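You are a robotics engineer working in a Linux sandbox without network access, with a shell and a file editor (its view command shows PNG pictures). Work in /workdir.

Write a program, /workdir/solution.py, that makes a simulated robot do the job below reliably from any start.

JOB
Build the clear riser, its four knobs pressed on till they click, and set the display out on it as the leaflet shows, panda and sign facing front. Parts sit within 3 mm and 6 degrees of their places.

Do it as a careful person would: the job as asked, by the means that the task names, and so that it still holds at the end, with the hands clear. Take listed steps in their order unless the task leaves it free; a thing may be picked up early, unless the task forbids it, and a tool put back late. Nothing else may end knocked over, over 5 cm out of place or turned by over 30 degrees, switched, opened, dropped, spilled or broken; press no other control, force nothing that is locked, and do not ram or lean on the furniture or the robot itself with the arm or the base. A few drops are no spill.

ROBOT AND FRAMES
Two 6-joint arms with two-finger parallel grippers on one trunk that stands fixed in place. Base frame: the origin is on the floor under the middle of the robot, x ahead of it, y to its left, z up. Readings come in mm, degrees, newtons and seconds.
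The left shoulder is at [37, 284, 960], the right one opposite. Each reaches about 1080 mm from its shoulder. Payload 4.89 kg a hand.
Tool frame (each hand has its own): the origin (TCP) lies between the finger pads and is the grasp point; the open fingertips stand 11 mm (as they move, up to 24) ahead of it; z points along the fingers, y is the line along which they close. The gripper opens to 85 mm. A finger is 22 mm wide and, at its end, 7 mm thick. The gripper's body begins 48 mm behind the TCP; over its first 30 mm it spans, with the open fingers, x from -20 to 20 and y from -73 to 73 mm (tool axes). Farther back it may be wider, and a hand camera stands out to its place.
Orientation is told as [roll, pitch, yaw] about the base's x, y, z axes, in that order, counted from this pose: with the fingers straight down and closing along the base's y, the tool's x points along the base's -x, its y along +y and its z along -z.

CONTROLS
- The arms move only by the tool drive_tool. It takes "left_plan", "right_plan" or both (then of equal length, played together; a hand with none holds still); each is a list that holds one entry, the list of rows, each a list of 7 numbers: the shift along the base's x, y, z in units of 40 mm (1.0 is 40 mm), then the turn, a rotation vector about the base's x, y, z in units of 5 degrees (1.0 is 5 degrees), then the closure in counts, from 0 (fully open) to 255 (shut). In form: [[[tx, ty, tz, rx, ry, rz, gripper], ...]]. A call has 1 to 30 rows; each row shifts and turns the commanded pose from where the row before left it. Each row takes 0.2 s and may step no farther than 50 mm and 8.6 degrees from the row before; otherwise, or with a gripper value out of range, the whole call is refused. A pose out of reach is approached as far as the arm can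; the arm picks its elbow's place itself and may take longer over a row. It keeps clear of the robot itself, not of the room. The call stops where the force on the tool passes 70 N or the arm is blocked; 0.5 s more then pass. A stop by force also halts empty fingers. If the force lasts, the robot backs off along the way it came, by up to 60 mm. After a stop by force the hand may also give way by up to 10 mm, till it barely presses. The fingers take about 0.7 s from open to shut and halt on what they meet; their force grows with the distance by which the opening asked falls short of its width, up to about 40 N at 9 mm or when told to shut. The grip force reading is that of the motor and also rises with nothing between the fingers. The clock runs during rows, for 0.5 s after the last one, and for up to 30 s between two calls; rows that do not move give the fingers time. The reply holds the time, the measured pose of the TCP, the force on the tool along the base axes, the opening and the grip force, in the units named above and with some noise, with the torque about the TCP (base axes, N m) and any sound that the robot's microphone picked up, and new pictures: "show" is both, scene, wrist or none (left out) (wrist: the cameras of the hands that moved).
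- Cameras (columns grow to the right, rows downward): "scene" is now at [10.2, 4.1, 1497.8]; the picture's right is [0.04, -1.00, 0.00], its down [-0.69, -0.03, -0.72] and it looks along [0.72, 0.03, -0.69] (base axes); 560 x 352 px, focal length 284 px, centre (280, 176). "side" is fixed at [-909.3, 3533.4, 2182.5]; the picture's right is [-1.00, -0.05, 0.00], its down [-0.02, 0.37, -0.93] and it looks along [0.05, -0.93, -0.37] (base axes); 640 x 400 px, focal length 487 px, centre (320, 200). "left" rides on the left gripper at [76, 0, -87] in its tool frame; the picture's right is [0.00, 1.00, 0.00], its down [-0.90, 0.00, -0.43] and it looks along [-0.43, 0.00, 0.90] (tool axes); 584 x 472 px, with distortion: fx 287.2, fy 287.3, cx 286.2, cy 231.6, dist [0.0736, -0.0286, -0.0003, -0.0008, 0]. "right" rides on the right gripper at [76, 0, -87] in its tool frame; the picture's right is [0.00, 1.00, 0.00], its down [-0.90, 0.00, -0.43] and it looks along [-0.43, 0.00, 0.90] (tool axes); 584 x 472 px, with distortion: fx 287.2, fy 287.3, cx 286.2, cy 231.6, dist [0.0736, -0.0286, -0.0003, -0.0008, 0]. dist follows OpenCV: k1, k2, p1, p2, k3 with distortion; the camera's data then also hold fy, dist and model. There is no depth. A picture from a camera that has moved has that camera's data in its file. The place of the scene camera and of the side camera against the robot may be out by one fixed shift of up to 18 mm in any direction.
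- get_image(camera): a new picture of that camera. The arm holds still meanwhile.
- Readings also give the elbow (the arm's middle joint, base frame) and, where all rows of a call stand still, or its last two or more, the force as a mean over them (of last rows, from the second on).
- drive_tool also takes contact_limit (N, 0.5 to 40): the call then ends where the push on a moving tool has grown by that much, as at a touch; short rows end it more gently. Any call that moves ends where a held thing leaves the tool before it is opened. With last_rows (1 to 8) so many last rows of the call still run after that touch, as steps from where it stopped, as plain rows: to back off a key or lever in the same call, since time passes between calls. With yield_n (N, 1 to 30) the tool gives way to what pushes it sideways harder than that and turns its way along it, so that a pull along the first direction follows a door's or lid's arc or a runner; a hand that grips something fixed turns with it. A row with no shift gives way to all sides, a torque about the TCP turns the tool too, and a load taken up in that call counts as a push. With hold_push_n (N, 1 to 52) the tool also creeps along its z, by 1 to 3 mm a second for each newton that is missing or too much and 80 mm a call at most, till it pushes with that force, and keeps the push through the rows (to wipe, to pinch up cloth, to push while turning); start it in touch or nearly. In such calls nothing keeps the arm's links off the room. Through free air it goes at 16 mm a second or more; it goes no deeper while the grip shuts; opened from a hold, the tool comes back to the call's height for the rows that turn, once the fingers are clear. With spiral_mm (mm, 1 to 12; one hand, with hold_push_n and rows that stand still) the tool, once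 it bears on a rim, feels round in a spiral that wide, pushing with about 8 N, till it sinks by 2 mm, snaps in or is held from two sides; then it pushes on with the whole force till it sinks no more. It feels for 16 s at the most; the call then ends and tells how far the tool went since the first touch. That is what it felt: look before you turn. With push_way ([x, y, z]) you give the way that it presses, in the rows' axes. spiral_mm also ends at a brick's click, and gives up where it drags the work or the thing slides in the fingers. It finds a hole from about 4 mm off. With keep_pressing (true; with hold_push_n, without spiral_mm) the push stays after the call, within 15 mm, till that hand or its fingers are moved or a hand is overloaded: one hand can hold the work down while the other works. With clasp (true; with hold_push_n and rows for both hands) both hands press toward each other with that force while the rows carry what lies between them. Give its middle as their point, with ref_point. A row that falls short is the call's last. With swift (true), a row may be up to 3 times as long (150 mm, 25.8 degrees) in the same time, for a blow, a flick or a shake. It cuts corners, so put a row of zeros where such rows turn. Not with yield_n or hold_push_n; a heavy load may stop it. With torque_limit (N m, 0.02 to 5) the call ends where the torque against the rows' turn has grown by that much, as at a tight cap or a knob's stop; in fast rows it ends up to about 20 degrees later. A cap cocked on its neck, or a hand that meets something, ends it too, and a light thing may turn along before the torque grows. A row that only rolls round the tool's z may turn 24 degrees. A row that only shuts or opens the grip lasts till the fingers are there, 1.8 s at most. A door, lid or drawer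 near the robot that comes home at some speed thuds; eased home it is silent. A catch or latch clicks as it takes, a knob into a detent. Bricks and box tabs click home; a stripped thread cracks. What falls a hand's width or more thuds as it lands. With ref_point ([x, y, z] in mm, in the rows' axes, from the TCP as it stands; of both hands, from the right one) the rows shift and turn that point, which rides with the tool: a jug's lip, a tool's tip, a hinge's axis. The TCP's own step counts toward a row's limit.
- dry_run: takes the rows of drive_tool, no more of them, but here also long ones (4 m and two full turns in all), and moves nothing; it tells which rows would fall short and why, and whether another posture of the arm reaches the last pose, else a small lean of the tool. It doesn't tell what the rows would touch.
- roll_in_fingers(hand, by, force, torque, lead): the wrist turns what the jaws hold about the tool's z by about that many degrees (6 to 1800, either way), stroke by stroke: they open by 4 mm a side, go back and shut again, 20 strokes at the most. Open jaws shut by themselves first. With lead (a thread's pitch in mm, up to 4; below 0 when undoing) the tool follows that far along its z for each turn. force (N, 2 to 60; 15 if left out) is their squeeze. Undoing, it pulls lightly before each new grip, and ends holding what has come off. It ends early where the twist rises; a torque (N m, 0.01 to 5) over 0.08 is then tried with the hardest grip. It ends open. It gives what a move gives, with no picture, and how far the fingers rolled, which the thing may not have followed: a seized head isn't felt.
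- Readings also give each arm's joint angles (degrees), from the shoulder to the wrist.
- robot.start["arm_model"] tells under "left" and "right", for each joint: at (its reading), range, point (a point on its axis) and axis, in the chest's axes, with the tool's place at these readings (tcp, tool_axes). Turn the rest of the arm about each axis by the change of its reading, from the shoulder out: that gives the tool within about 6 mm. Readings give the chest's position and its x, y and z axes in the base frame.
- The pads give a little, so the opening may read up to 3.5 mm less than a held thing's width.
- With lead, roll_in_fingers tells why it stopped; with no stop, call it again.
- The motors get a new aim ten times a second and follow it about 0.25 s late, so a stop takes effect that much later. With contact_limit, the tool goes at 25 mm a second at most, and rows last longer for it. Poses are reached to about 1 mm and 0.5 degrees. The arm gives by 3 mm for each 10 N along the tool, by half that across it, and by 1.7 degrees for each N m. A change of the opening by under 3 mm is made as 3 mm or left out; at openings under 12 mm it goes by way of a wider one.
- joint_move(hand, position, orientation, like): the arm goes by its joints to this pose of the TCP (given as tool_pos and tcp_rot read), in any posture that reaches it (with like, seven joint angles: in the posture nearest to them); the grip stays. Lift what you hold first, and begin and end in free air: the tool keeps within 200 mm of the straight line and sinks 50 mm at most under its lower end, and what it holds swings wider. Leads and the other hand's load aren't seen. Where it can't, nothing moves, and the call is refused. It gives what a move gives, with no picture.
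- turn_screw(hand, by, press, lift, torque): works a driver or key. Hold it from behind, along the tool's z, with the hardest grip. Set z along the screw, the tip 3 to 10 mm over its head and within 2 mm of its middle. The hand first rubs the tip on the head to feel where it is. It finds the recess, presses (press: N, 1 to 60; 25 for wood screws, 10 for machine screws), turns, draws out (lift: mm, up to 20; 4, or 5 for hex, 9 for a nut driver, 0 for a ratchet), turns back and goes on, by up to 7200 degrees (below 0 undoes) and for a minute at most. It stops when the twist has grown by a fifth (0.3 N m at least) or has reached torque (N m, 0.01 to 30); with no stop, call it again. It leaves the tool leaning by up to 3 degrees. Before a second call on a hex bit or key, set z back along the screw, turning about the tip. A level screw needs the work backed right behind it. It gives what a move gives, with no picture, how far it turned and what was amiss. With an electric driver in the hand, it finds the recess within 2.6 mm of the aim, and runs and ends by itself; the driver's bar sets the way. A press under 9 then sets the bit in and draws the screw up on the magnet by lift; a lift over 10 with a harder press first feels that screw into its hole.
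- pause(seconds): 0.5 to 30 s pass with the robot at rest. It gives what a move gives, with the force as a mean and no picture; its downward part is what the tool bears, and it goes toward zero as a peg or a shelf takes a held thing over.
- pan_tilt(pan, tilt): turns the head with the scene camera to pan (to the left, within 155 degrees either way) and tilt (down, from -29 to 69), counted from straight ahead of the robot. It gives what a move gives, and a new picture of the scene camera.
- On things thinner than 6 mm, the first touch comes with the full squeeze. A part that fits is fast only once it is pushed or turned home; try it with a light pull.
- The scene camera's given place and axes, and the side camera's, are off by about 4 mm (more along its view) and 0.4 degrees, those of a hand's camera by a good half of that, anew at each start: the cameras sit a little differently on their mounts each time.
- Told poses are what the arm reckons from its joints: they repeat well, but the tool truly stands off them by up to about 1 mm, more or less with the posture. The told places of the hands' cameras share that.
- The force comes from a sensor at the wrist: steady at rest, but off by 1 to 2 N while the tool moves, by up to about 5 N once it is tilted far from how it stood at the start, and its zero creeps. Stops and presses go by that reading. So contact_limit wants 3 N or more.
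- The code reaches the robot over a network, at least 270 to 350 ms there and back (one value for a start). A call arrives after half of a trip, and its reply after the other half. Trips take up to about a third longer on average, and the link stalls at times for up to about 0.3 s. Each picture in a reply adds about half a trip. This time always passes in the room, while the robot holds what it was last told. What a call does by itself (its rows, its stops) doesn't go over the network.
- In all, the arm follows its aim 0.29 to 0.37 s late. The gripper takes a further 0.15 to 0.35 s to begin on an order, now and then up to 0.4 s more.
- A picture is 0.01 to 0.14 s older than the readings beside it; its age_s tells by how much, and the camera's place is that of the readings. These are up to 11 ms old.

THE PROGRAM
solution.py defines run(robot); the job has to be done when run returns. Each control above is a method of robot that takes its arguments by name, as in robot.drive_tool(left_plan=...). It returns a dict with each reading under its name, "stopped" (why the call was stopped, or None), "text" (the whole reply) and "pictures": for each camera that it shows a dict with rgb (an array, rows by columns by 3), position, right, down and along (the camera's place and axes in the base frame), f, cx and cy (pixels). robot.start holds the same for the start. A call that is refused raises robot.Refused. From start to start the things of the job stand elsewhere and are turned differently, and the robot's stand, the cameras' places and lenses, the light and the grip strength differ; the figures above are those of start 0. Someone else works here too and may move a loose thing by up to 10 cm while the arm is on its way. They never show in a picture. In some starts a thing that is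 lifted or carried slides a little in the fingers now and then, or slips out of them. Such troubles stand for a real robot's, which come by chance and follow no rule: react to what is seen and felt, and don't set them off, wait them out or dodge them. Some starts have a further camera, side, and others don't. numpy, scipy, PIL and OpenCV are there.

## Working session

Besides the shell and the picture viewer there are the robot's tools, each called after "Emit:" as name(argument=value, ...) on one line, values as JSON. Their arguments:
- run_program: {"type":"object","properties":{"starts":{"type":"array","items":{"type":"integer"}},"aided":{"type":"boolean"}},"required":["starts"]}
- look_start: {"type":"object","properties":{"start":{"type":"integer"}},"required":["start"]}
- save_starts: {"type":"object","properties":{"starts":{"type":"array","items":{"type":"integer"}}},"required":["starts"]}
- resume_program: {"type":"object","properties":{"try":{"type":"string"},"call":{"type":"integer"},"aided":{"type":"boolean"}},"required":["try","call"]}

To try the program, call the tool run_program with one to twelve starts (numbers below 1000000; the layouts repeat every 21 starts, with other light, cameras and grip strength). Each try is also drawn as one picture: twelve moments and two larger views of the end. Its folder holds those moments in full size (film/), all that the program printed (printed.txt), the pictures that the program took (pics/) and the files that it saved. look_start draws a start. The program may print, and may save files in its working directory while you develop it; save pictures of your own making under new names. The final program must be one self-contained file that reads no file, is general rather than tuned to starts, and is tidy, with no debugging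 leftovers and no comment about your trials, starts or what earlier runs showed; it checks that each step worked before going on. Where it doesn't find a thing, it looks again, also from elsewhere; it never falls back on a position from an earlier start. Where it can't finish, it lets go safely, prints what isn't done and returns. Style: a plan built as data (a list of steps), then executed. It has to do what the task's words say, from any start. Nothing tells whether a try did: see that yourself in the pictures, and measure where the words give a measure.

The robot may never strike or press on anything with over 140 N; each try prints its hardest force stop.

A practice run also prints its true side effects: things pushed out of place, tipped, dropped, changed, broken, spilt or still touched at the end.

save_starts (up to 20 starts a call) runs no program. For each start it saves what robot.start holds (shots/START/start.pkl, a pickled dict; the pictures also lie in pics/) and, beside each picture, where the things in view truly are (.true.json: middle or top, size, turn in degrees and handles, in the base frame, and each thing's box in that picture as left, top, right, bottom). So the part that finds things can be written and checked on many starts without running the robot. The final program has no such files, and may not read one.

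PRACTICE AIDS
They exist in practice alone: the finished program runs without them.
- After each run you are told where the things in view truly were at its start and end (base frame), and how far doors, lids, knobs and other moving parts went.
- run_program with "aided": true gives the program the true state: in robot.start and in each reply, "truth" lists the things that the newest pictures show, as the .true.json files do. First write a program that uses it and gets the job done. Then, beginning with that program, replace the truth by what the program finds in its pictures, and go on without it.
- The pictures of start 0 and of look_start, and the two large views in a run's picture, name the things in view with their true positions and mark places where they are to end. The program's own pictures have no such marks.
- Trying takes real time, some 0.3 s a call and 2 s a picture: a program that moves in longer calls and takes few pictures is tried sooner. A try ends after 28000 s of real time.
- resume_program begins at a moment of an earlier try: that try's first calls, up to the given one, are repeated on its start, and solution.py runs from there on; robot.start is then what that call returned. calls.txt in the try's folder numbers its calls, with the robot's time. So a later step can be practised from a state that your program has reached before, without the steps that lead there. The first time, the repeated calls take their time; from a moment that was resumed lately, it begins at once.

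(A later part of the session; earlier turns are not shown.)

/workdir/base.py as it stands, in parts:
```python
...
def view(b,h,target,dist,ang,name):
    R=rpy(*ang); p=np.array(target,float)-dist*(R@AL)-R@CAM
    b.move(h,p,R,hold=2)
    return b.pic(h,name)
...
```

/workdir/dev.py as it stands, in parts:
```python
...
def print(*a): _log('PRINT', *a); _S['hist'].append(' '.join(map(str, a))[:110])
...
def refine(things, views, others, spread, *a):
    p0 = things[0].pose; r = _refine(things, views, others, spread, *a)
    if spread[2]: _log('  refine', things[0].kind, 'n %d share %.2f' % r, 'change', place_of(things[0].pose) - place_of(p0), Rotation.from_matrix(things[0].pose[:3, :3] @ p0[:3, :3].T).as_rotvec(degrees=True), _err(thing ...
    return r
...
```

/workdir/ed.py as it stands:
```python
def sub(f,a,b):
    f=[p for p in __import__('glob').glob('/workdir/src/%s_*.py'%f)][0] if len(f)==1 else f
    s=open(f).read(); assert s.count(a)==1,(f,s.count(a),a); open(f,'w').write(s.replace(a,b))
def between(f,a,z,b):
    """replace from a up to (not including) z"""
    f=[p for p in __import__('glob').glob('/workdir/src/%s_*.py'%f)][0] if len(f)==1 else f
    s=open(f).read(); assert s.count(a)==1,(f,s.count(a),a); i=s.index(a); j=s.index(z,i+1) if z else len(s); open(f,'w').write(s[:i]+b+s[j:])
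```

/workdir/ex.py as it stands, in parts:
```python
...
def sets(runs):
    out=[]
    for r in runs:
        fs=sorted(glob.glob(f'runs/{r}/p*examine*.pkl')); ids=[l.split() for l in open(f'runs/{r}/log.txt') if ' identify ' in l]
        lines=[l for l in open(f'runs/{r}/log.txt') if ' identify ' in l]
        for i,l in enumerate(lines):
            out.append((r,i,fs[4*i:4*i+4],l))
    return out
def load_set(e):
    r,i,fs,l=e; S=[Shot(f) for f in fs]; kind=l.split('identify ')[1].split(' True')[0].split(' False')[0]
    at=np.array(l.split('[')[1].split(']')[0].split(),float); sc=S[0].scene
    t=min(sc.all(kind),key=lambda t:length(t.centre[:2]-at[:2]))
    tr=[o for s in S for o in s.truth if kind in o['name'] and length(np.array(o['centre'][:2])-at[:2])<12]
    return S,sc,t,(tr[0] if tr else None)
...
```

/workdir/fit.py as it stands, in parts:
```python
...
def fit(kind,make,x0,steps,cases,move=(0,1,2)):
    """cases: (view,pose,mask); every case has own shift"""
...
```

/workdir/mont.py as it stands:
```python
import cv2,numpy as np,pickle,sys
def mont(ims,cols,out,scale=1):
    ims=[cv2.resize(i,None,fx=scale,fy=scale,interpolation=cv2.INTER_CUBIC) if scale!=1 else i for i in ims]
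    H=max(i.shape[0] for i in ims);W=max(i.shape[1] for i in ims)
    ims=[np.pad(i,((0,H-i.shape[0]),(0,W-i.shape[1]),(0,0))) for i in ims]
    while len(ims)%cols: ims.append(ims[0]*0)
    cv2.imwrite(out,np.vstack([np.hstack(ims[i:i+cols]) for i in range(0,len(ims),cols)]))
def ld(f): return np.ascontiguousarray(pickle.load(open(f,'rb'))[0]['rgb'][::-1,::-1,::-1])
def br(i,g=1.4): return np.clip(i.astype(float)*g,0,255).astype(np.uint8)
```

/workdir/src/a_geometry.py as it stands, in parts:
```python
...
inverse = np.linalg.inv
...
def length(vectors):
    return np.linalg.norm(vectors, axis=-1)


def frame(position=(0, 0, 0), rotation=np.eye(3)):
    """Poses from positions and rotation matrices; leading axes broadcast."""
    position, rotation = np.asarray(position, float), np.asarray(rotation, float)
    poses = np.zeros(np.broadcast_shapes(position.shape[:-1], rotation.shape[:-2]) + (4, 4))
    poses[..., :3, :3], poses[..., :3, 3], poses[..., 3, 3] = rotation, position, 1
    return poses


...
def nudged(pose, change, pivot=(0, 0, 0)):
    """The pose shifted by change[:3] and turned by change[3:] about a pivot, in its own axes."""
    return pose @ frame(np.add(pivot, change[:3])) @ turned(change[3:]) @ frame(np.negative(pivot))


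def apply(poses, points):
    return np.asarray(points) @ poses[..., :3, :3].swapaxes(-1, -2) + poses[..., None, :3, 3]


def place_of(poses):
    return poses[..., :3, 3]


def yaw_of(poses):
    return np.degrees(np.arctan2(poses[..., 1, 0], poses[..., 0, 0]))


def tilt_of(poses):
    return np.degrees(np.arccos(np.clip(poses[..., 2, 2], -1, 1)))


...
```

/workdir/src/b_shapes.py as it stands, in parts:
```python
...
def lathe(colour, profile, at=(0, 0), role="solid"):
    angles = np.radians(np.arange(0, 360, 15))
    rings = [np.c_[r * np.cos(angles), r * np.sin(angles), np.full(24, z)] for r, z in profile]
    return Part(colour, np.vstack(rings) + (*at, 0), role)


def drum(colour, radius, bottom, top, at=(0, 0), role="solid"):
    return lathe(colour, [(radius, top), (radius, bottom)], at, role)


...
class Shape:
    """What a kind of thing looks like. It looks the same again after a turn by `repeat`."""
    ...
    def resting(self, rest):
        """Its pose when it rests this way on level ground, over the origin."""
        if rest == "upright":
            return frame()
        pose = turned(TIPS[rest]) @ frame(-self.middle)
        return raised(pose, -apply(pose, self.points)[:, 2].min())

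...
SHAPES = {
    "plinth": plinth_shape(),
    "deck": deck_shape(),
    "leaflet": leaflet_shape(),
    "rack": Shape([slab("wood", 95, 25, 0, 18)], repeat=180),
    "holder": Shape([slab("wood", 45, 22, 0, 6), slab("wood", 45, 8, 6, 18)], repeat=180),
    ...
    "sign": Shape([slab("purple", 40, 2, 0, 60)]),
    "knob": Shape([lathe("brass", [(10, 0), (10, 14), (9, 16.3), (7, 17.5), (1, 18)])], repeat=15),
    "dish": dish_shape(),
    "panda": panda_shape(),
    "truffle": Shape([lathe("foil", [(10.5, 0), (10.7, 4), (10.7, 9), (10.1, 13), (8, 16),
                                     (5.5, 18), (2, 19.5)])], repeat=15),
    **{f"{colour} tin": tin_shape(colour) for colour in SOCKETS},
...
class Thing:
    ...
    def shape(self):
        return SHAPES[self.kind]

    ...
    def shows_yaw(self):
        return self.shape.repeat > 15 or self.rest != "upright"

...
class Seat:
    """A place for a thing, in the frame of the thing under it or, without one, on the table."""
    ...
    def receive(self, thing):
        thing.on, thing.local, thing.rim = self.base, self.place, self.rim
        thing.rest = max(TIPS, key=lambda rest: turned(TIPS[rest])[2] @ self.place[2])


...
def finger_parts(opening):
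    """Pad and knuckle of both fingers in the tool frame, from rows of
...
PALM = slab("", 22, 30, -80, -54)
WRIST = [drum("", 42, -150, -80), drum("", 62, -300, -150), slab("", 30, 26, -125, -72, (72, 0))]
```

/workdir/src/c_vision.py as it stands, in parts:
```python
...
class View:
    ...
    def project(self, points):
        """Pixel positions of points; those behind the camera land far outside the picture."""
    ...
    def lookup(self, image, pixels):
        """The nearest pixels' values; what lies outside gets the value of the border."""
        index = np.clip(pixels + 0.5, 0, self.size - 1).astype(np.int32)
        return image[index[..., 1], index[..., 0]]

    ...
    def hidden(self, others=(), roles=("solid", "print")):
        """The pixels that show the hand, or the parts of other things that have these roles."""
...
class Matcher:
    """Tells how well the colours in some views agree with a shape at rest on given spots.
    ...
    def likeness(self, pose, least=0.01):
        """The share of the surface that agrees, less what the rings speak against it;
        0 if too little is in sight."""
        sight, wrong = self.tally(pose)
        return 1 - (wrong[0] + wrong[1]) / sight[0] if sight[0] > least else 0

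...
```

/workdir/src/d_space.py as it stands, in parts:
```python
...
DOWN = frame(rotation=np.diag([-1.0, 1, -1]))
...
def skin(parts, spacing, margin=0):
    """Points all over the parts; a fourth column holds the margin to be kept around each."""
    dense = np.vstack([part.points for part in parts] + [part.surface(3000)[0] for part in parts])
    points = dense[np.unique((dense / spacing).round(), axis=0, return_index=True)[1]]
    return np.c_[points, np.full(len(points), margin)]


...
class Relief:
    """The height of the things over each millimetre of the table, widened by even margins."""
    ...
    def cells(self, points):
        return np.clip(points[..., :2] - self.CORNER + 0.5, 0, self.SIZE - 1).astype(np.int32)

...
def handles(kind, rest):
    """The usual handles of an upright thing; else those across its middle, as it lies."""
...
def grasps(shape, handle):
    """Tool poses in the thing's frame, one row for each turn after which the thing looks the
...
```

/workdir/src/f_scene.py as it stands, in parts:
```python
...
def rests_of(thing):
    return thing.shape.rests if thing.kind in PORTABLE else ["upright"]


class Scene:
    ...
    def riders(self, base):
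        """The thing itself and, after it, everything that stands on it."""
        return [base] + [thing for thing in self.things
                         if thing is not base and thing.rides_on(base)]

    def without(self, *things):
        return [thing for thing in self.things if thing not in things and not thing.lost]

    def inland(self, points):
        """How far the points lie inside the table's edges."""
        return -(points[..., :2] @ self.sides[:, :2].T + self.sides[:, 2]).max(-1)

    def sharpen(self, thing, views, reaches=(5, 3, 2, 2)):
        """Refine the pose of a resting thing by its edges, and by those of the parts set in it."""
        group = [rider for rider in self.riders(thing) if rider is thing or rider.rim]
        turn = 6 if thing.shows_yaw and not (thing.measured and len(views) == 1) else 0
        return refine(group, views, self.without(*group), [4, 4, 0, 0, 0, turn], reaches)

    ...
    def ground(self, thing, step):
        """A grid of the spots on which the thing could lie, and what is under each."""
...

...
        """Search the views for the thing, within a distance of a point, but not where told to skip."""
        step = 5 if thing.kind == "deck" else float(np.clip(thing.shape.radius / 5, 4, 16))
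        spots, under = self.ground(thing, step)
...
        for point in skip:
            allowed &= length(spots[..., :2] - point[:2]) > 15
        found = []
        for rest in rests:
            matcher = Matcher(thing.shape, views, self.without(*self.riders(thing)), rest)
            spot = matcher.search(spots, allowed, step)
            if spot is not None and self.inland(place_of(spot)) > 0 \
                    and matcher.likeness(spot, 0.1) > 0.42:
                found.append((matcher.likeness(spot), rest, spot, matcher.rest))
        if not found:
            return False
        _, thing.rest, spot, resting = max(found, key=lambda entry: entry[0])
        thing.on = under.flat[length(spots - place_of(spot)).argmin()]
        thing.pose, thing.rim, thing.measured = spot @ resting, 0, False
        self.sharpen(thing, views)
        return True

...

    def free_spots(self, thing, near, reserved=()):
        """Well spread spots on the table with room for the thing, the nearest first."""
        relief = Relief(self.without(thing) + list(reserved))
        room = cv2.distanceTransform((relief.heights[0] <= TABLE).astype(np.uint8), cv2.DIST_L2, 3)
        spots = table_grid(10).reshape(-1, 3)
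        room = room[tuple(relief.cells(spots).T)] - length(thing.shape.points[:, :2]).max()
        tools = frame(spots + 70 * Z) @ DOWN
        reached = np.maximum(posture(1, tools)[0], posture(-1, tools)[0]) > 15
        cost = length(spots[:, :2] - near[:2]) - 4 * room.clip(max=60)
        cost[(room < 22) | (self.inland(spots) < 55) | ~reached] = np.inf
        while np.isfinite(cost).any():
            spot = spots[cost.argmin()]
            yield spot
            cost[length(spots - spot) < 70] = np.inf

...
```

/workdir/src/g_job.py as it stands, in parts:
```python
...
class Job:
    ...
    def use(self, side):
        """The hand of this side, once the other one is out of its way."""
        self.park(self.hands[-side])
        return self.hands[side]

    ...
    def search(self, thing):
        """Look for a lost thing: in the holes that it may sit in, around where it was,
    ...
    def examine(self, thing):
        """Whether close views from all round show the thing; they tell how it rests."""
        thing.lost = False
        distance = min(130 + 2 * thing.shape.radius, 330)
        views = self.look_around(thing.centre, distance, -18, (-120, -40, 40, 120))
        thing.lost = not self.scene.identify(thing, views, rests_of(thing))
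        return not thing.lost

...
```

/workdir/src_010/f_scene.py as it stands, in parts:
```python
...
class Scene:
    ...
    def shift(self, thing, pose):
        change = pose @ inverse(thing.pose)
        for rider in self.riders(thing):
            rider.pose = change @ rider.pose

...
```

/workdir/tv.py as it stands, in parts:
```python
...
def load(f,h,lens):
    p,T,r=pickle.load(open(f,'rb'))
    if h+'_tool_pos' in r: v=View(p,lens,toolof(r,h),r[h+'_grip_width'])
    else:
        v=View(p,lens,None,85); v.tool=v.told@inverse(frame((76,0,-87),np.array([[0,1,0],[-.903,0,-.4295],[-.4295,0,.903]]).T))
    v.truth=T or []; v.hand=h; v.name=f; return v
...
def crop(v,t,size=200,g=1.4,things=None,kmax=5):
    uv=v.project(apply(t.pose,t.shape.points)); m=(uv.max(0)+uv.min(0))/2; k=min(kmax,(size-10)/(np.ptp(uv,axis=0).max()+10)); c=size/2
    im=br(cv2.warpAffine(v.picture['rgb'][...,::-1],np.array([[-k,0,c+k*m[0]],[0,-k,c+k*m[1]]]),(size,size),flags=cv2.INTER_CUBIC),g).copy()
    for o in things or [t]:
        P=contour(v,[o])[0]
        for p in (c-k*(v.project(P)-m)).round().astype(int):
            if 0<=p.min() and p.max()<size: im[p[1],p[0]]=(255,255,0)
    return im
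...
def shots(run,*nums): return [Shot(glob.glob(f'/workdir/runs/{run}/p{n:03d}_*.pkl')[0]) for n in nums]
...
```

View /workdir/v/a.png

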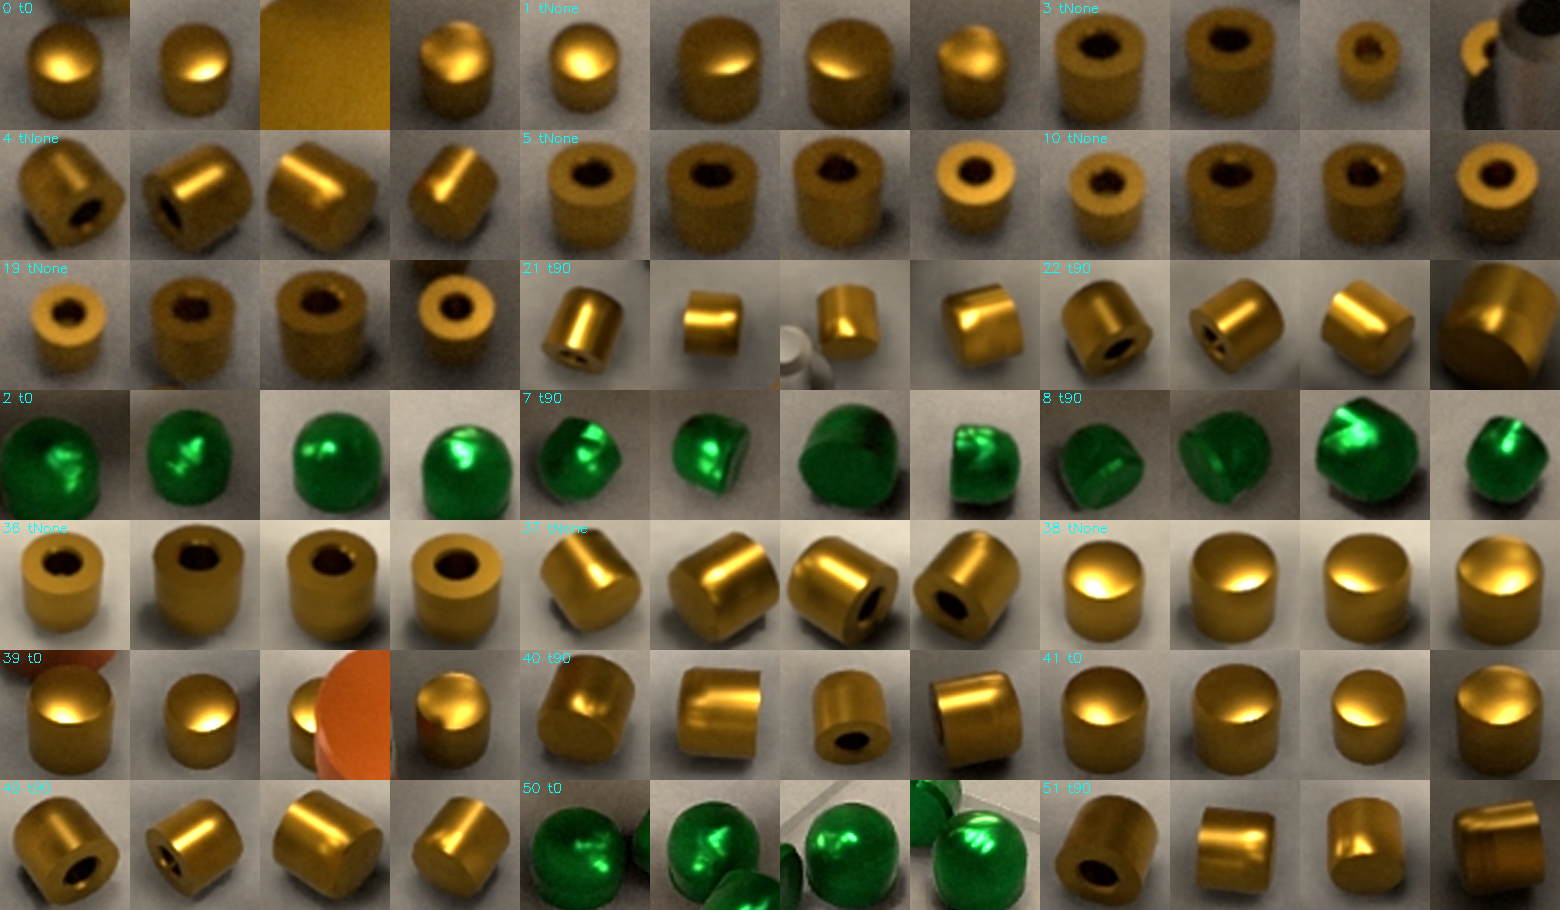

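```bash
cd /workdir && cat > x3.py <<'E'
from ed import *
sub('b','''    "knob": Shape([lathe("brass", [(10, 0), (10, 14), (9, 16.3), (7, 17.5), (1, 18)])], repeat=15),
''','''    "knob": Shape([lathe("brass", [(10, 0), (10, 14), (9, 16.3), (7, 17.5), (1, 18)]),
                   drum("black", 4, -0.1, 0.1, role="print")], repeat=15),
''')
between('f','    def discover','    def free_spots','''    def matches(self, thing, views, rests, near, within, skip=()):
        """For each way of resting, the seat that suits the thing's colours best: within a
        distance of a point, but not around the points to skip. The likeliest comes first."""
        step = 5 if thing.kind == "deck" else float(np.clip(thing.shape.radius / 5, 4, 16))
        spots, under = self.ground(thing, step)
        allowed = (self.inland(spots) > 0) & (length(spots[..., :2] - near[:2]) < within)
        for point in skip:
            allowed &= length(spots[..., :2] - point[:2]) > 15
        found = []
        for rest in rests:
            matcher = Matcher(thing.shape, views, self.without(*self.riders(thing)), rest)
            spot = matcher.search(spots, allowed, step)
            if spot is None or self.inland(place_of(spot)) < 0 or matcher.likeness(spot, 0.1) < 0.42:
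                continue
            base, pose = under.flat[length(spots - place_of(spot)).argmin()], spot @ matcher.rest
            found.append((matcher.likeness(spot), Seat(base, inverse(base.pose) @ pose if base else pose)))
        return [seat for _, seat in sorted(found, key=lambda entry: -entry[0])]

    def discover(self, thing, views, rests=("upright",), near=Z, within=np.inf, skip=()):
        """Search the views for the thing; tells whether it was found."""
        seats = self.matches(thing, views, rests, near, within, skip)
        if seats:
            seats[0].receive(thing)
            self.sharpen(thing, views)
        return bool(seats)

    def identify(self, thing, views):
        """Settle how a thing rests: of all the ways that its colours allow, it is the one whose
        outlines meet the most edges in close views. Tells whether they meet enough."""
        fits = []
        for seat in self.matches(thing, views, rests_of(thing), thing.centre, 40):
            seat.receive(thing)
            pose, centre = thing.pose, thing.centre
            for yaw in range(0, 360, 30) if thing.shows_yaw and thing.rest != "upright" else [0]:
                thing.pose = nudged(frame(), [0, 0, 0, 0, 0, yaw], centre) @ pose
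                count, share = self.sharpen(thing, views, (8, 5, 3, 2))
                fits.append((count * share, share, Seat(seat.base, thing.local)))
        self.fits = fits
        if not fits:
            return False
        _, share, seat = max(fits, key=lambda fit: fit[0])
        seat.receive(thing)
        return share > 0.35

''')
sub('f','''turn = 6 if thing.shows_yaw and''','''turn = 10 if thing.shows_yaw and''')
sub('b','''        return self.shape.repeat > 15 or self.rest != "upright"''','''        return self.shape.repeat > 15 or self.rest not in ("upright", "upside down")''')
sub('b','''        thing.on, thing.local, thing.rim = self.base, self.place, self.rim
''','''        thing.on, thing.local, thing.rim, thing.measured = self.base, self.place, self.rim, False
''')
sub('g','self.scene.identify(thing, views, rests_of(thing))','self.scene.identify(thing, views)')
E
python x3.py; cat > t11.py <<'E'
from ex import *
E=sets(sys.argv[1:] or ['014_start0','014_start7','014_start6']); R=[]
for n,e in enumerate(E):
    S,sc,t,tr=load_set(e); t0=time.time(); ok=sc.identify(t,[s.view for s in S])
    F=sorted(sc.fits,key=lambda f:-f[0]); ax=t.pose[:3,2]
    alt=next(f for f in F if f[2].pose[:3,2]@ax<0.85)
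    print(n,t.kind,ok,t.rest,'%.0f'%yaw_of(t.pose),'truth',tr and tr.get('tilt',0),'score %.0f share %.2f | alt %.0f %.2f angle %.0f'%(F[0][0],F[0][1],alt[0],alt[1],np.degrees(np.arccos(alt[2].pose[:3,2]@ax))),'%.1fs'%(time.time()-t0), '' if not tr or abs(tr.get('tilt',0)-tilt_of(t.pose))<15 else 'WRONG')
    R.append((t.kind,t.rest,t.pose))
pickle.dump(R,open('id014.pkl','wb'))
E
python t11.py
```

```text
0 knob True upright 0 truth 0 score 107 share 0.87 | alt 33 0.44 angle 90 1.5s 
1 knob True upright 0 truth None score 153 share 0.88 | alt 61 0.51 angle 90 1.4s 
2 truffle True upright 0 truth 0 score 81 share 0.62 | alt 22 0.32 angle 90 1.6s 
3 knob True upside down 0 truth None score 110 share 0.73 | alt 45 0.52 angle 90 1.5s 
4 knob True on its side -90 truth None score 120 share 0.70 | alt 76 0.56 angle 176 1.5s 
5 knob True upside down 0 truth None score 107 share 0.62 | alt 53 0.49 angle 90 1.4s 
6 knob True on its side -75 truth None score 110 share 0.67 | alt 68 0.53 angle 180 1.4s 
7 truffle True on its side 27 truth 90 score 87 share 0.69 | alt 44 0.50 angle 90 1.4s 
8 truffle True on its side 2 truth 90 score 48 share 0.51 | alt 44 0.49 angle 92 1.4s 
9 truffle True on its side 3 truth 90 score 42 share 0.47 | alt 41 0.47 angle 88 1.4s 
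10 knob True upside down 0 truth None score 102 share 0.62 | alt 37 0.42 angle 90 1.4s 
11 knob True upside down 0 truth None score 94 share 0.60 | alt 46 0.47 angle 90 1.5s 
12 knob True upside down 0 truth None score 104 share 0.63 | alt 52 0.50 angle 90 1.4s 
13 knob True upside down 0 truth None score 99 share 0.65 | alt 77 0.84 angle 180 1.5s 
14 truffle True on its side -18 truth 90 score 105 share 0.69 | alt 37 0.41 angle 78 1.5s 
15 truffle True upright 0 truth 0 score 156 share 0.85 | alt 33 0.39 angle 90 1.4s 
16 knob True upside down 0 truth None score 116 share 0.69 | alt 45 0.46 angle 90 1.4s 
17 knob True upside down 0 truth None score 124 share 0.71 | alt 45 0.48 angle 90 1.5s 
18 knob True upside down 0 truth None score 87 share 0.58 | alt 42 0.45 angle 90 1.5s 
19 knob True upside down 0 truth None score 80 share 0.57 | alt 49 0.50 angle 90 1.4s 
20 knob True on its side -136 truth 90 score 94 share 0.76 | alt 54 0.55 angle 180 1.4s 
21 knob True on its side -135 truth 90 score 78 share 0.69 | alt 56 0.56 angle 180 1.4s 
22 knob True on its side -87 truth 90 score 99 share 0.66 | alt 45 0.44 angle 178 1.4s 
23 knob True on its side -89 truth 90 score 104 share 0.68 | alt 50 0.47 angle 178 1.3s 
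24 truffle True upright 0 truth 0 score 105 share 0.81 | alt 23 0.37 angle 90 1.2s 
25 knob True on its side -8 truth None score 124 share 0.79 | alt 67 0.58 angle 179 1.3s 
26 knob True on its side -89 truth None score 130 share 0.74 | alt 91 0.61 angle 179 1.2s 
27 knob True upside down 0 truth None score 79 share 0.53 | alt 52 0.48 angle 90 1.2s 
28 knob True on its side -91 truth None score 66 share 0.52 | alt 54 0.47 angle 179 1.3s 
29 truffle True upright 0 truth 0 score 109 share 0.69 | alt 33 0.38 angle 90 1.3s 
30 knob True on its side -173 truth None score 92 share 0.71 | alt 72 0.62 angle 179 1.2s 
31 knob True on its side 90 truth None score 76 share 0.58 | alt 70 0.56 angle 180 1.3s 
32 knob True on its side 91 truth None score 120 share 0.73 | alt 85 0.61 angle 180 1.3s 
33 knob True on its side 91 truth None score 90 share 0.63 | alt 63 0.53 angle 180 1.3s 
34 truffle True upright 0 truth 0 score 79 share 0.60 | alt 30 0.36 angle 90 1.3s 
35 knob True on its side 12 truth None score 83 share 0.59 | alt 53 0.48 angle 180 1.4s 
36 knob True on its side -138 truth None score 55 share 0.49 | alt 50 0.42 angle 90 1.4s 
37 knob True on its side 92 truth None score 102 share 0.64 | alt 67 0.52 angle 178 1.4s 
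38 knob True upright 0 truth None score 177 share 0.91 | alt 49 0.44 angle 90 1.5s 
39 knob True upright 0 truth 0 score 56 share 0.61 | alt 37 0.44 angle 90 1.5s 
40 knob True on its side 43 truth 90 score 65 share 0.51 | alt 43 0.42 angle 89 1.5s 
41 knob True upright 0 truth 0 score 100 share 0.69 | alt 38 0.40 angle 90 1.5s 
42 truffle True upright 0 truth 96 score 49 share 0.48 | alt 47 0.47 angle 90 1.4s WRONG
43 truffle True upright 0 truth 96 score 51 share 0.49 | alt 37 0.41 angle 90 1.4s WRONG
44 truffle True on its side 108 truth 96 score 44 share 0.45 | alt 38 0.42 angle 109 1.4s 
45 truffle True on its side 110 truth 96 score 45 share 0.46 | alt 37 0.41 angle 109 1.4s 
46 knob True on its side -46 truth 90 score 75 share 0.57 | alt 39 0.44 angle 176 1.4s 
47 knob True on its side -48 truth 90 score 74 share 0.60 | alt 43 0.46 angle 178 1.4s 
48 knob True on its side 3 truth 90 score 81 share 0.59 | alt 60 0.51 angle 178 1.4s 
49 knob True on its side -88 truth 90 score 75 share 0.57 | alt 51 0.47 angle 176 1.4s 
50 truffle True upright 0 truth 0 score 116 share 0.81 | alt 21 0.35 angle 90 1.4s 
51 knob True on its side -134 truth 90 score 60 share 0.51 | alt 30 0.38 angle 90 1.4s 
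52 knob True on its side 90 truth 90 score 45 share 0.44 | alt 34 0.38 angle 178 1.5s 
53 knob True upside down 0 truth 180 score 41 share 0.39 | alt 38 0.40 angle 90 1.5s 
54 knob True on its side 134 truth 90 score 52 share 0.47 | alt 43 0.42 angle 176 1.4s 
55 truffle True on its side 89 truth 96 score 39 share 0.42 | alt 38 0.42 angle 95 1.5s 
56 truffle True on its side -90 truth 96 score 50 share 0.48 | alt 43 0.44 angle 169 1.4s 
57 truffle True on its side -101 truth 96 score 46 share 0.46 | alt 43 0.45 angle 172 1.5s 
58 truffle True on its side -5 truth 96 score 45 share 0.46 | alt 40 0.43 angle 96 1.4s 
59 knob True upside down 0 truth None score 84 share 0.62 | alt 77 0.75 angle 180 1.5s 
```

```bash
cd /workdir && cat > t12.py <<'E'
from ex import *
E=sets(['014_start0','014_start7','014_start6']); R=pickle.load(open('id014.pkl','rb')); ims=[]
for n in map(int,sys.argv[1:]):
    S,sc,t,tr=load_set(E[n]); t.pose=R[n][2]; row=[crop(s.view,t,190,g=1.6) for s in S]; cv2.putText(row[0],'%d %s'%(n,R[n][1]),(2,12),0,.45,(255,255,0)); ims+=row
mont(ims,8,'v/a.png')
E
python t12.py 8 13 36 59 42 55 53 52 7 5
```

```text
(no output)
```

View /workdir/v/a.png

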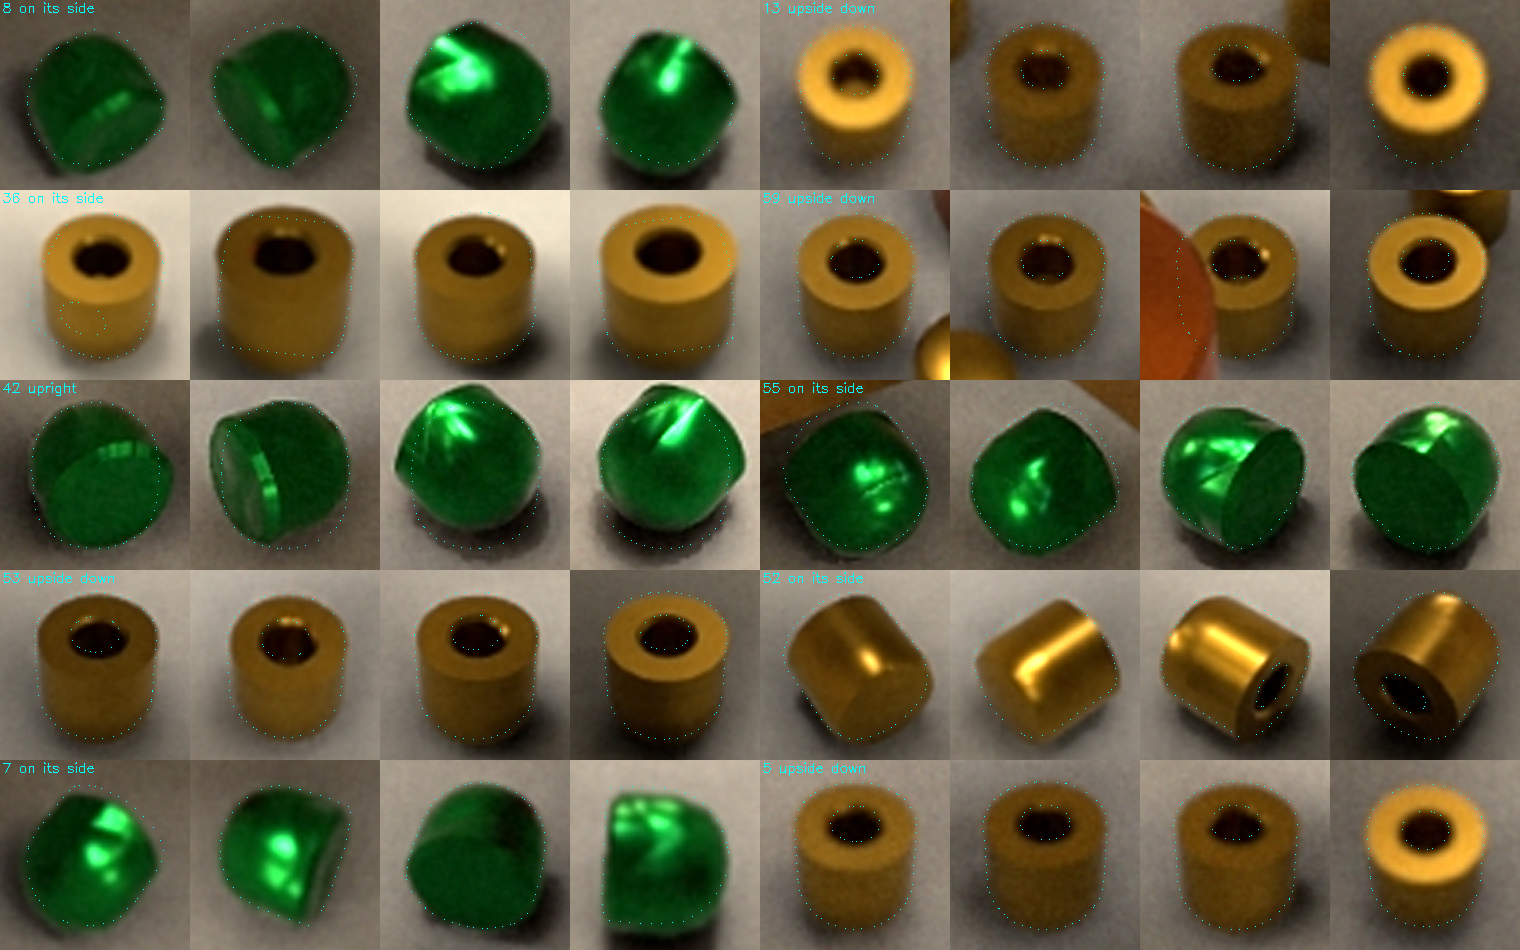

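```bash
cd /workdir && cat > f4.py <<'E'
from fit import *
from ex import *
E=sets(['014_start0','014_start7','014_start6']); R=pickle.load(open('id014.pkl','rb'))
def cases(ns):
    C=[]
    for n in ns:
        S,sc,t,tr=load_set(E[n])
        for s in S:
            t.pose=R[n][2]; t.rest=R[n][1]; m=s.view.hidden(sc.without(t)); refine([t],[s.view],sc.without(t),[2,2,0,0,0,0],(4,2))
            if not s.view.lookup(m,s.view.project(apply(t.pose,t.shape.points))).any(): C.append((s.view,t.pose,m))
    return C
def truffle(p): return Shape([lathe('foil',[(p[0],0),(p[1],p[2]),(p[3],7),(p[4],11),(p[5],14.5),(p[6],17.3),(p[7],p[8])])],repeat=15)
x,off=fit('truffle',truffle,[10.3,10.9,1.5,10.8,10.4,9,6.3,2.5,19.5],[.2,.2,.4,.2,.2,.3,.3,.5,.3],cases([2,7,14,15,24,29,50]),(0,1,2))
def knob(p): return Shape([lathe('brass',[(p[0],0),(p[1],p[2]),(p[3],p[4]),(p[5],p[6])]),drum('black',p[7],-.1,.1,role='print')],repeat=15)
x,off=fit('knob',knob,[10,10,14,9,16.3,6,18,4],[.2,.2,.4,.3,.3,.5,.3,.2],cases([1,4,5,22,25,26,38,49,17]),(0,1,2))
E
python f4.py | grep -v '^ *\[\[\| \[' | grep -v '^ \['
```

```text
[10.5, 10.7, 1.1, 10.8, 10.6, 9.3, 6.3, 2.5, 19.5] 127.43
[10.5, 10.7, 1.1, 10.8, 10.6, 9.3, 6.3, 2.5, 19.5] 128.0
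[10.5, 10.7, 1.3, 10.8, 10.6, 9.3, 6.3, 2.5, 19.5] 128.5
[10.5, 10.7, 1.3, 10.8, 10.6, 9.3, 6.3, 2.5, 19.5] 128.71
[10.5, 10.7, 1.3, 10.8, 10.6, 9.3, 6.3, 2.5, 19.5] 129.12
[10.5, 10.7, 1.3, 10.8, 10.6, 9.3, 6.3, 2.5, 19.5] 129.21
[10.0, 9.8, 13.2, 9.0, 16.3, 5.5, 18.0, 4.0] 165.05
[10.0, 9.8, 13.2, 9.0, 16.3, 5.5, 18.0, 4.0] 165.35
[10.0, 9.8, 13.2, 9.0, 16.3, 5.5, 18.0, 4.0] 165.62
[10.0, 9.8, 13.2, 9.0, 16.3, 5.5, 18.0, 4.0] 165.74
[10.0, 9.8, 13.2, 9.0, 16.3, 5.5, 18.0, 4.05] 166.01
[10.0, 9.8, 13.2, 9.0, 16.3, 5.5, 18.0, 4.05] 166.1
```

```bash
cd /workdir && cat > x3.py <<'E'
from ed import *
sub('b','[(10, 0), (10, 14), (9, 16.3), (7, 17.5), (1, 18)]','[(10, 0), (9.9, 13.5), (9, 16.3), (5.5, 18)]')
sub('b','''[(10.5, 0), (10.7, 4), (10.7, 9), (10.1, 13), (8, 16),
                                     (5.5, 18), (2, 19.5)]''','''[(10.6, 0), (10.8, 7), (10.6, 11), (9.3, 14.5), (6.3, 17.3),
                                     (2.5, 19.5)]''')
between('f','    def identify','    def free_spots','''    def identify(self, thing, views):
        """Settle how a thing rests: of all the ways that its colours allow, it is the one whose
        outlines meet the most edges in close views. Tells whether they meet enough."""
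        fits = []
        for seat in self.matches(thing, views, rests_of(thing), thing.centre, 40):
            seat.receive(thing)
            pose, centre = thing.pose, thing.centre
            for yaw in range(0, 360, 30) if thing.shows_yaw and thing.rest != "upright" else [0]:
                thing.pose = nudged(frame(), [0, 0, 0, 0, 0, yaw], centre) @ pose
                self.sharpen(thing, views, (8, 5, 3))
                fit = Seat(seat.base, thing.local)
                counts, shares = np.transpose([self.recount(thing, view) for view in views])
                fits.append((counts @ shares, counts @ shares / max(counts.sum(), 1), fit))
        self.fits = fits
        if not fits:
            return False
        _, share, seat = max(fits, key=lambda fit: fit[0])
        seat.receive(thing)
        return share > 0.5

    def recount(self, thing, view):
        """How many outline points of the thing meet edges, and what share, after a small shift."""
        pose, group = thing.pose, self.riders(thing)
        result = refine(group, [view], self.without(*group), [1.5, 1.5, 0, 0, 0, 0], (4, 2))
        thing.pose = pose
        return result

''')
E
python x3.py; python t11.py | awk '{s=0; for(i=1;i<=NF;i++){if($i=="score")a=$(i+1); if($i=="alt")b=$(i+1)}; if (b/a>0.6 || /WRONG|False/) print}'
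```

```text
4 knob True on its side -90 truth None score 190 share 0.89 | alt 122 0.72 angle 179 1.9s 
16 knob True upside down 0 truth None score 149 share 0.78 | alt 91 0.73 angle 180 2.0s 
20 knob True on its side -136 truth 90 score 130 share 0.89 | alt 89 0.71 angle 179 2.0s 
21 knob True on its side -135 truth 90 score 124 share 0.87 | alt 87 0.70 angle 179 2.0s 
22 knob True on its side -88 truth 90 score 126 share 0.75 | alt 98 0.68 angle 179 2.0s 
23 knob True on its side -88 truth 90 score 145 share 0.81 | alt 90 0.64 angle 179 2.1s 
25 knob True on its side -9 truth None score 143 share 0.87 | alt 87 0.69 angle 179 2.0s 
26 knob True on its side -89 truth None score 190 share 0.89 | alt 133 0.75 angle 180 2.8s 
30 knob True on its side -173 truth None score 128 share 0.85 | alt 88 0.69 angle 180 2.0s 
31 knob True on its side 90 truth None score 175 share 0.89 | alt 123 0.74 angle 179 2.0s 
32 knob True on its side 90 truth None score 190 share 0.92 | alt 120 0.73 angle 180 2.6s 
33 knob True on its side 91 truth None score 185 share 0.90 | alt 118 0.72 angle 178 2.1s 
35 knob True on its side 10 truth None score 200 share 0.92 | alt 138 0.78 angle 179 2.0s 
36 knob True upside down 0 truth None score 214 share 0.87 | alt 134 0.79 angle 180 2.0s 
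37 knob True on its side 92 truth None score 204 share 0.91 | alt 131 0.73 angle 179 2.0s 
43 truffle True on its side -102 truth 96 score 94 share 0.66 | alt 68 0.56 angle 159 2.3s 
47 knob True on its side -48 truth 90 score 166 share 0.90 | alt 112 0.75 angle 178 2.0s 
48 knob True on its side 3 truth 90 score 195 share 0.92 | alt 118 0.73 angle 179 2.0s 
49 knob True on its side -89 truth 90 score 189 share 0.91 | alt 130 0.75 angle 179 2.3s 
51 knob True on its side -134 truth 90 score 158 share 0.84 | alt 105 0.66 angle 180 2.5s 
52 knob True on its side 91 truth 90 score 182 share 0.88 | alt 117 0.70 angle 178 2.2s 
54 knob True on its side 134 truth 90 score 150 share 0.82 | alt 94 0.62 angle 175 2.6s 
56 truffle True on its side 94 truth 96 score 111 share 0.73 | alt 70 0.57 angle 169 2.2s 
59 knob True upside down 0 truth None score 120 share 0.74 | alt 110 0.90 angle 180 2.0s 
```

```bash
cd /workdir && sed -i 's/rests_of(thing), thing.centre, 40)/rests_of(thing), thing.centre,\n                                 thing.shape.radius + 10)/' src/f_scene.py && for s in 7 6; do grep -B9 -E 'did not close|met something' runs/014_start$s/log.txt | grep -E 'plan|g 2|g 19|PRINT|contact' | sed 's/  */ /g' | cut -c1-170; done | head -48
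```

```text
 154.1 plan knob on its side [967.6 343.8 750. ] -> [940. 239. 750.] L c19.6 w18 o33 | lean 0 roll -48 spare 9 | lean 15 roll 4 spare 82 0.4s
 182.6 #67 l 23 d [ 10.3 1.1 -106.5] g 156 {'contact_limit': 6} -> [970.0, 330.0, 788.5] F [-1.5, -0.5, 0.6] w 33.1 0.2 
 184.7 #68 l 4 d [0. 0. 0.] g 213 -> [970.1, 330.0, 788.6] F [-0.6, -0.2, 0.1] w 14.5 0.0 
 188.9 PRINT shuffle knob 0: the fingers did not close on the knob as they should; trying again
 817.7 plan knob on its side [810.8 352.3 750. ] -> [810. 360. 740.] L c13.5 w20 o35 | lean 45 roll 61 spare 155 | lean 45 roll 60 spare 228 0.4s
 830.8 #299 l 22 d [ 0.5 0.3 -103.2] g 150 {'contact_limit': 6} -> [810.6, 377.4, 777.3] F [-0.7, 0.9, 1.0] w 35.1 0.1 stopped in row 21: TOUCH
 830.8 PRINT shuffle knob 2: the fingers met something above the knob; trying again
 870.0 plan knob on its side [811. 352.4 750. ] -> [810. 360. 740.] L c13.5 w20 o35 | lean 45 roll 62 spare 158 | lean 45 roll 60 spare 228 0.4s
 882.4 #318 l 19 d [ 0.2 -0.3 -88.5] g 150 {'contact_limit': 6} -> [810.9, 377.3, 778.2] F [-1.0, 1.0, 0.8] w 34.8 0.0 stopped in row 18: TOUCH
 882.4 PRINT shuffle knob 2: the fingers met something above the knob; trying again
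 349.8 #132 r 10 d [ 0.1 -0.1 -41.1] g 146 {'contact_limit': 6} -> [683.8, -316.3, 772.5] F [-2.1, 1.6, 0.6] w 36.0 0.0 
 352.1 #133 r 4 d [0. 0. 0.] g 201 -> [683.8, -316.3, 772.5] F [-2.3, 1.5, 0.5] w 18.0 0.0 
 356.2 PRINT shuffle truffle 0: the fingers did not close on the truffle as they should; trying again
 452.0 plan truffle on its side [ 683.5 -250.4 750.7] -> [ 660. -310. 740.] R c14.7 w21 o36 | lean 50 roll -89 spare 273 | lean 40 roll -77 spare 420 0.5s
 462.7 #175 r 9 d [ 0. -0.1 -39.1] g 146 {'contact_limit': 6} -> [673.7, -223.1, 771.3] F [2.7, 1.0, 0.0] w 36.0 0.1 
 464.9 #176 r 4 d [0. 0. 0.] g 201 -> [673.7, -223.1, 771.3] F [2.7, 1.1, 0.4] w 18.0 0.0 
 469.1 PRINT shuffle truffle 0: the fingers did not close on the truffle as they should; trying again
 577.1 plan knob on its side [799.1 453.4 750. ] -> [820. 470. 740.] L c23.2 w20 o27 | lean 55 roll -71 spare 307 | lean 35 roll -57 spare 70 0.4s
 592.0 #222 l 14 d [ 0.1 0.7 -61.9] g 174 {'contact_limit': 6} -> [776.4, 478.3, 782.9] F [-0.2, 0.1, 3.2] w 27.6 0.3 
 594.2 #223 l 4 d [0. 0. 0.] g 207 -> [776.4, 478.5, 782.0] F [-0.1, -0.5, 0.2] w 15.6 0.2 
 598.6 PRINT shuffle knob 1: the fingers did not close on the knob as they should; trying again
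1099.4 plan truffle on its side [ 667.2 -568.2 750.7] -> [ 660. -530. 740.] R c14.9 w21 o36 | lean 45 roll -100 spare 319 | lean 45 roll -65 spare 448 0.5s
1110.0 #411 r 9 d [ 0.1 0.2 -39.4] g 146 {'contact_limit': 6} -> [666.4, -540.9, 772.2] F [2.1, 1.2, -0.7] w 36.4 0.0 
1112.2 #412 r 4 d [0. 0. 0.] g 201 -> [666.4, -540.9, 772.2] F [1.9, 1.3, -0.7] w 18.4 0.1 
1116.4 PRINT shuffle truffle 2: the fingers did not close on the truffle as they should; trying again
1156.6 plan truffle on its side [ 666.1 -568.4 750.7] -> [ 660. -530. 740.] R c16.0 w21 o36 | lean 50 roll -93 spare 304 | lean 40 roll -66 spare 449 0.4s
1166.5 #433 r 7 d [ 0.5 0.3 -26.8] g 146 {'contact_limit': 6} -> [665.9, -539.3, 784.2] F [2.1, 1.3, -0.7] w 36.9 0.1 
1168.7 #434 r 4 d [0. 0. 0.] g 201 -> [665.9, -539.3, 784.2] F [2.1, 1.1, -0.6] w 18.0 0.2 
1172.9 PRINT shuffle truffle 2: the fingers did not close on the truffle as they should; trying again
1212.9 plan truffle on its side [ 666.8 -568.9 750.7] -> [ 660. -530. 740.] R c14.8 w21 o36 | lean 45 roll -98 spare 313 | lean 45 roll -65 spare 448 0.4s
1223.3 #455 r 9 d [ 1. 0.3 -39. ] g 146 {'contact_limit': 6} -> [665.7, -541.2, 772.0] F [1.7, 0.9, -1.1] w 36.9 0.1 
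1225.5 #456 r 4 d [0. 0. 0.] g 201 -> [665.7, -541.2, 772.0] F [1.8, 1.2, -0.8] w 17.6 0.7 
1229.7 PRINT shuffle truffle 2: the fingers did not close on the truffle as they should; trying again
```

```bash
cd /workdir && grep -B8 'met something' runs/014_start7/log.txt | sed 's/  */ /g' | cut -c1-170 | head -9; cat > t13.py <<'E'
from tv import *
import matplotlib; matplotlib.use('Agg'); import matplotlib.pyplot as plt
E
python -c "import matplotlib" ; python - <<'E'
from tv import *
sh=SHAPES['truffle']
for h in handles('truffle','on its side')[:2]:
    P,c=grasps(sh,h); W=sh.resting('on its side')@P[0]; lean=tilt_of(W@DOWN)
    for T,cc,l in zip(W,c,lean):
        if abs(l-45)<1 and cc<3.1 and T[0,2]>0.5: print(h.azimuths,cc,place_of(T),apply(T,[(-11,0,24.3),(11,0,24.3)]).ravel())
E
```

```text
 817.7 confirm knob True n 123 share 0.62 like 0.85 [810.8 352.3 750. ] 88.5 err [ 2.1 102.3 0. ] yaw -0.0 tilt 90.0/90
 817.7 identify knob True on its side [810.8 352.3 750. ] 88.5 err [ 2.1 102.3 0. ] yaw -0.0 tilt 90.0/90 0.7s
 817.7 plan knob on its side [810.8 352.3 750. ] -> [810. 360. 740.] L c13.5 w20 o35 | lean 45 roll 61 spare 155 | lean 45 roll 60 spare 228 0.4s
 823.9 #296 l 14 d [-3.2 26.5 15.8] g 150 -> [811.9, 378.7, 869.6] F [-0.2, 1.6, 0.2] w 35.1 0.0 
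 823.9 look p097_take_l 
 823.9 confirm knob True n 36 share 1.00 like 0.64 [811. 351.3 750. ] 90.7 err [ 1.9 101.3 0. ] yaw 0.0 tilt 90.0/90
 825.7 #298 l 2 d [-1.2 -1.2 0. ] g 150 -> [810.2, 377.2, 869.4] F [-1.2, 0.9, 0.7] w 35.1 0.1 
 830.8 #299 l 22 d [ 0.5 0.3 -103.2] g 150 {'contact_limit': 6} -> [810.6, 377.4, 777.3] F [-0.7, 0.9, 1.0] w 35.1 0.1 stopped in row 21: TOUCH
 830.8 PRINT shuffle knob 2: the fingers met something above the knob; trying again
(0, 180) 0.0 [-9.4  0.  26.1] [15.6  0.  16.7  0.   0.   1.2]
(0, 180) 3.0 [-17.2   0.   26.1] [ 7.8  0.  16.7 -7.7  0.   1.2]
(0, 180) 2.0 [-11.4   0.   26.1] [13.6  0.  16.7 -2.   0.   1.2]
(0, 180) 2.0 [-7.4  0.  26.1] [17.6  0.  16.7  2.   0.   1.2]
(0, 180) 1.5 [-9.4  0.  32.9] [15.6  0.  23.5  0.   0.   8. ]
(0, 180) 3.0 [-9.4  0.  44.9] [15.6  0.  35.5  0.   0.  20. ]
(0, 180) 0.0 [-9.4  0.  26.1] [ 0.  -0.   1.2 15.6 -0.  16.7]
(0, 180) 3.0 [-17.2   0.   26.1] [-7.7  0.   1.2  7.8 -0.  16.7]
(0, 180) 2.0 [-7.4  0.  26.1] [ 2.  -0.   1.2 17.6 -0.  16.7]
(0, 180) 2.0 [-11.4   0.   26.1] [-2.   0.   1.2 13.6 -0.  16.7]
(0, 180) 1.5 [-9.4  0.  32.9] [ 0.  -0.   8.  15.6 -0.  23.5]
(0, 180) 3.0 [-9.4  0.  44.9] [ 0.  -0.  20.  15.6 -0.  35.5]Traceback (most recent call last):
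  File "<string>", line 1, in <module>
    import matplotlib
ModuleNotFoundError: No module named 'matplotlib'
```

```bash
cd /workdir && python - <<'E'
from tv import *
s=shots('014_start7',97)[0]
T=s.tool.copy(); T[:3,3]=(810.6,377.4,777.3); print(T)
for t in s.things:
    if length(t.centre[:2]-T[:2,3])<200: print(t.kind,t.centre,t.lost)
for name,parts in (('fingers',finger_parts(35)),('palm',[PALM]),('w0',WRIST[:1]),('w1',WRIST[1:2]),('cam',WRIST[2:])):
    B=skin(parts,3); R=Relief(s.things); W=apply(T,B[:,:3]); c=R.cells(W)
    for k in (0,3):
        o=R.heights[k,c[:,0],c[:,1]]-W[:,2]; i=o.argmax(); print(name,k,'%.1f'%o[i],W[i],B[i,:3])
E
ls runs/014_start7/film | head -20
```

```text
[[ -0.   -1.   -0.  810.6]
 [ -0.7   0.   -0.7 377.4]
 [  0.7   0.   -0.7 777.3]
 [  0.    0.    0.    1. ]]
rack [904.7 381.3 749. ] False
yellow tin [694.6 343.8 770.8] False
orange tin [695.8 278.7 770.8] False
blue tin [805.7 494.2 770.8] False
knob [941.8 231.9 750. ] False
knob [809.3 260.9 750. ] False
knob [811.1 361.3 750. ] False
knob [776.6 547.5 749. ] False
post [907.9 309.4 801.6] False
post [905.8 357.3 801.6] False
post [903.7 405.3 801.6] False
post [901.5 453.2 801.6] False
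fingers 0 -13.1 [834.9 368.2 753.1] [-11.  -24.5  23.2]
fingers 3 -13.1 [834.9 368.2 753.1] [-11.  -24.5  23.2]
palm 0 -59.9 [841.7 430.4 799.9] [-22.  -29.8 -54. ]
palm 3 -59.9 [841.7 430.4 799.9] [-22.  -29.8 -54. ]
w0 0 -18.2 [814.4 478.9 819.7] [ -41.8   -1.3 -101.9]
w0 3 -10.0 [809.4 470.4 811.5] [-41.5   3.5 -89.9]
w1 0 -54.8 [807.5 510.6 856.3] [ -38.2    6.4 -150. ]
w1 3 -47.4 [803.6 518.1 848.9] [ -48.7   10.4 -150. ]
cam 0 -117.9 [837.  398.  857.9] [ 42.  -25.8 -72. ]
cam 3 -117.9 [837.  398.  857.9] [ 42.  -25.8 -72. ]
00_0s.png
01_46s.png
02_76s.png
03_132s.png
04_185s.png
05_275s.png
06_348s.png
07_495s.png
08_614s.png
09_870s.png
10_1026s.png
11_1193s.png
```

```bash
cd /workdir && python - <<'E'
import cv2,numpy as np
a=cv2.imread('runs/014_start7/film/09_870s.png'); b=cv2.imread('start0/pics/000_scene.png'); c=cv2.imread('start0/pics/000_side.png'); print(a.shape)
a=cv2.resize(a,None,fx=700/a.shape[0],fy=700/a.shape[0],interpolation=cv2.INTER_CUBIC)
b=cv2.resize(b[0:175,120:440],None,fx=2.2,fy=2.2,interpolation=cv2.INTER_CUBIC)
o=np.zeros((700,a.shape[1]+b.shape[1],3),np.uint8); o[:,:a.shape[1]]=a; o[:b.shape[0],a.shape[1]:]=b; cv2.imwrite('v/a.png',o)
E
```

```text
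(400, 640, 3)
```

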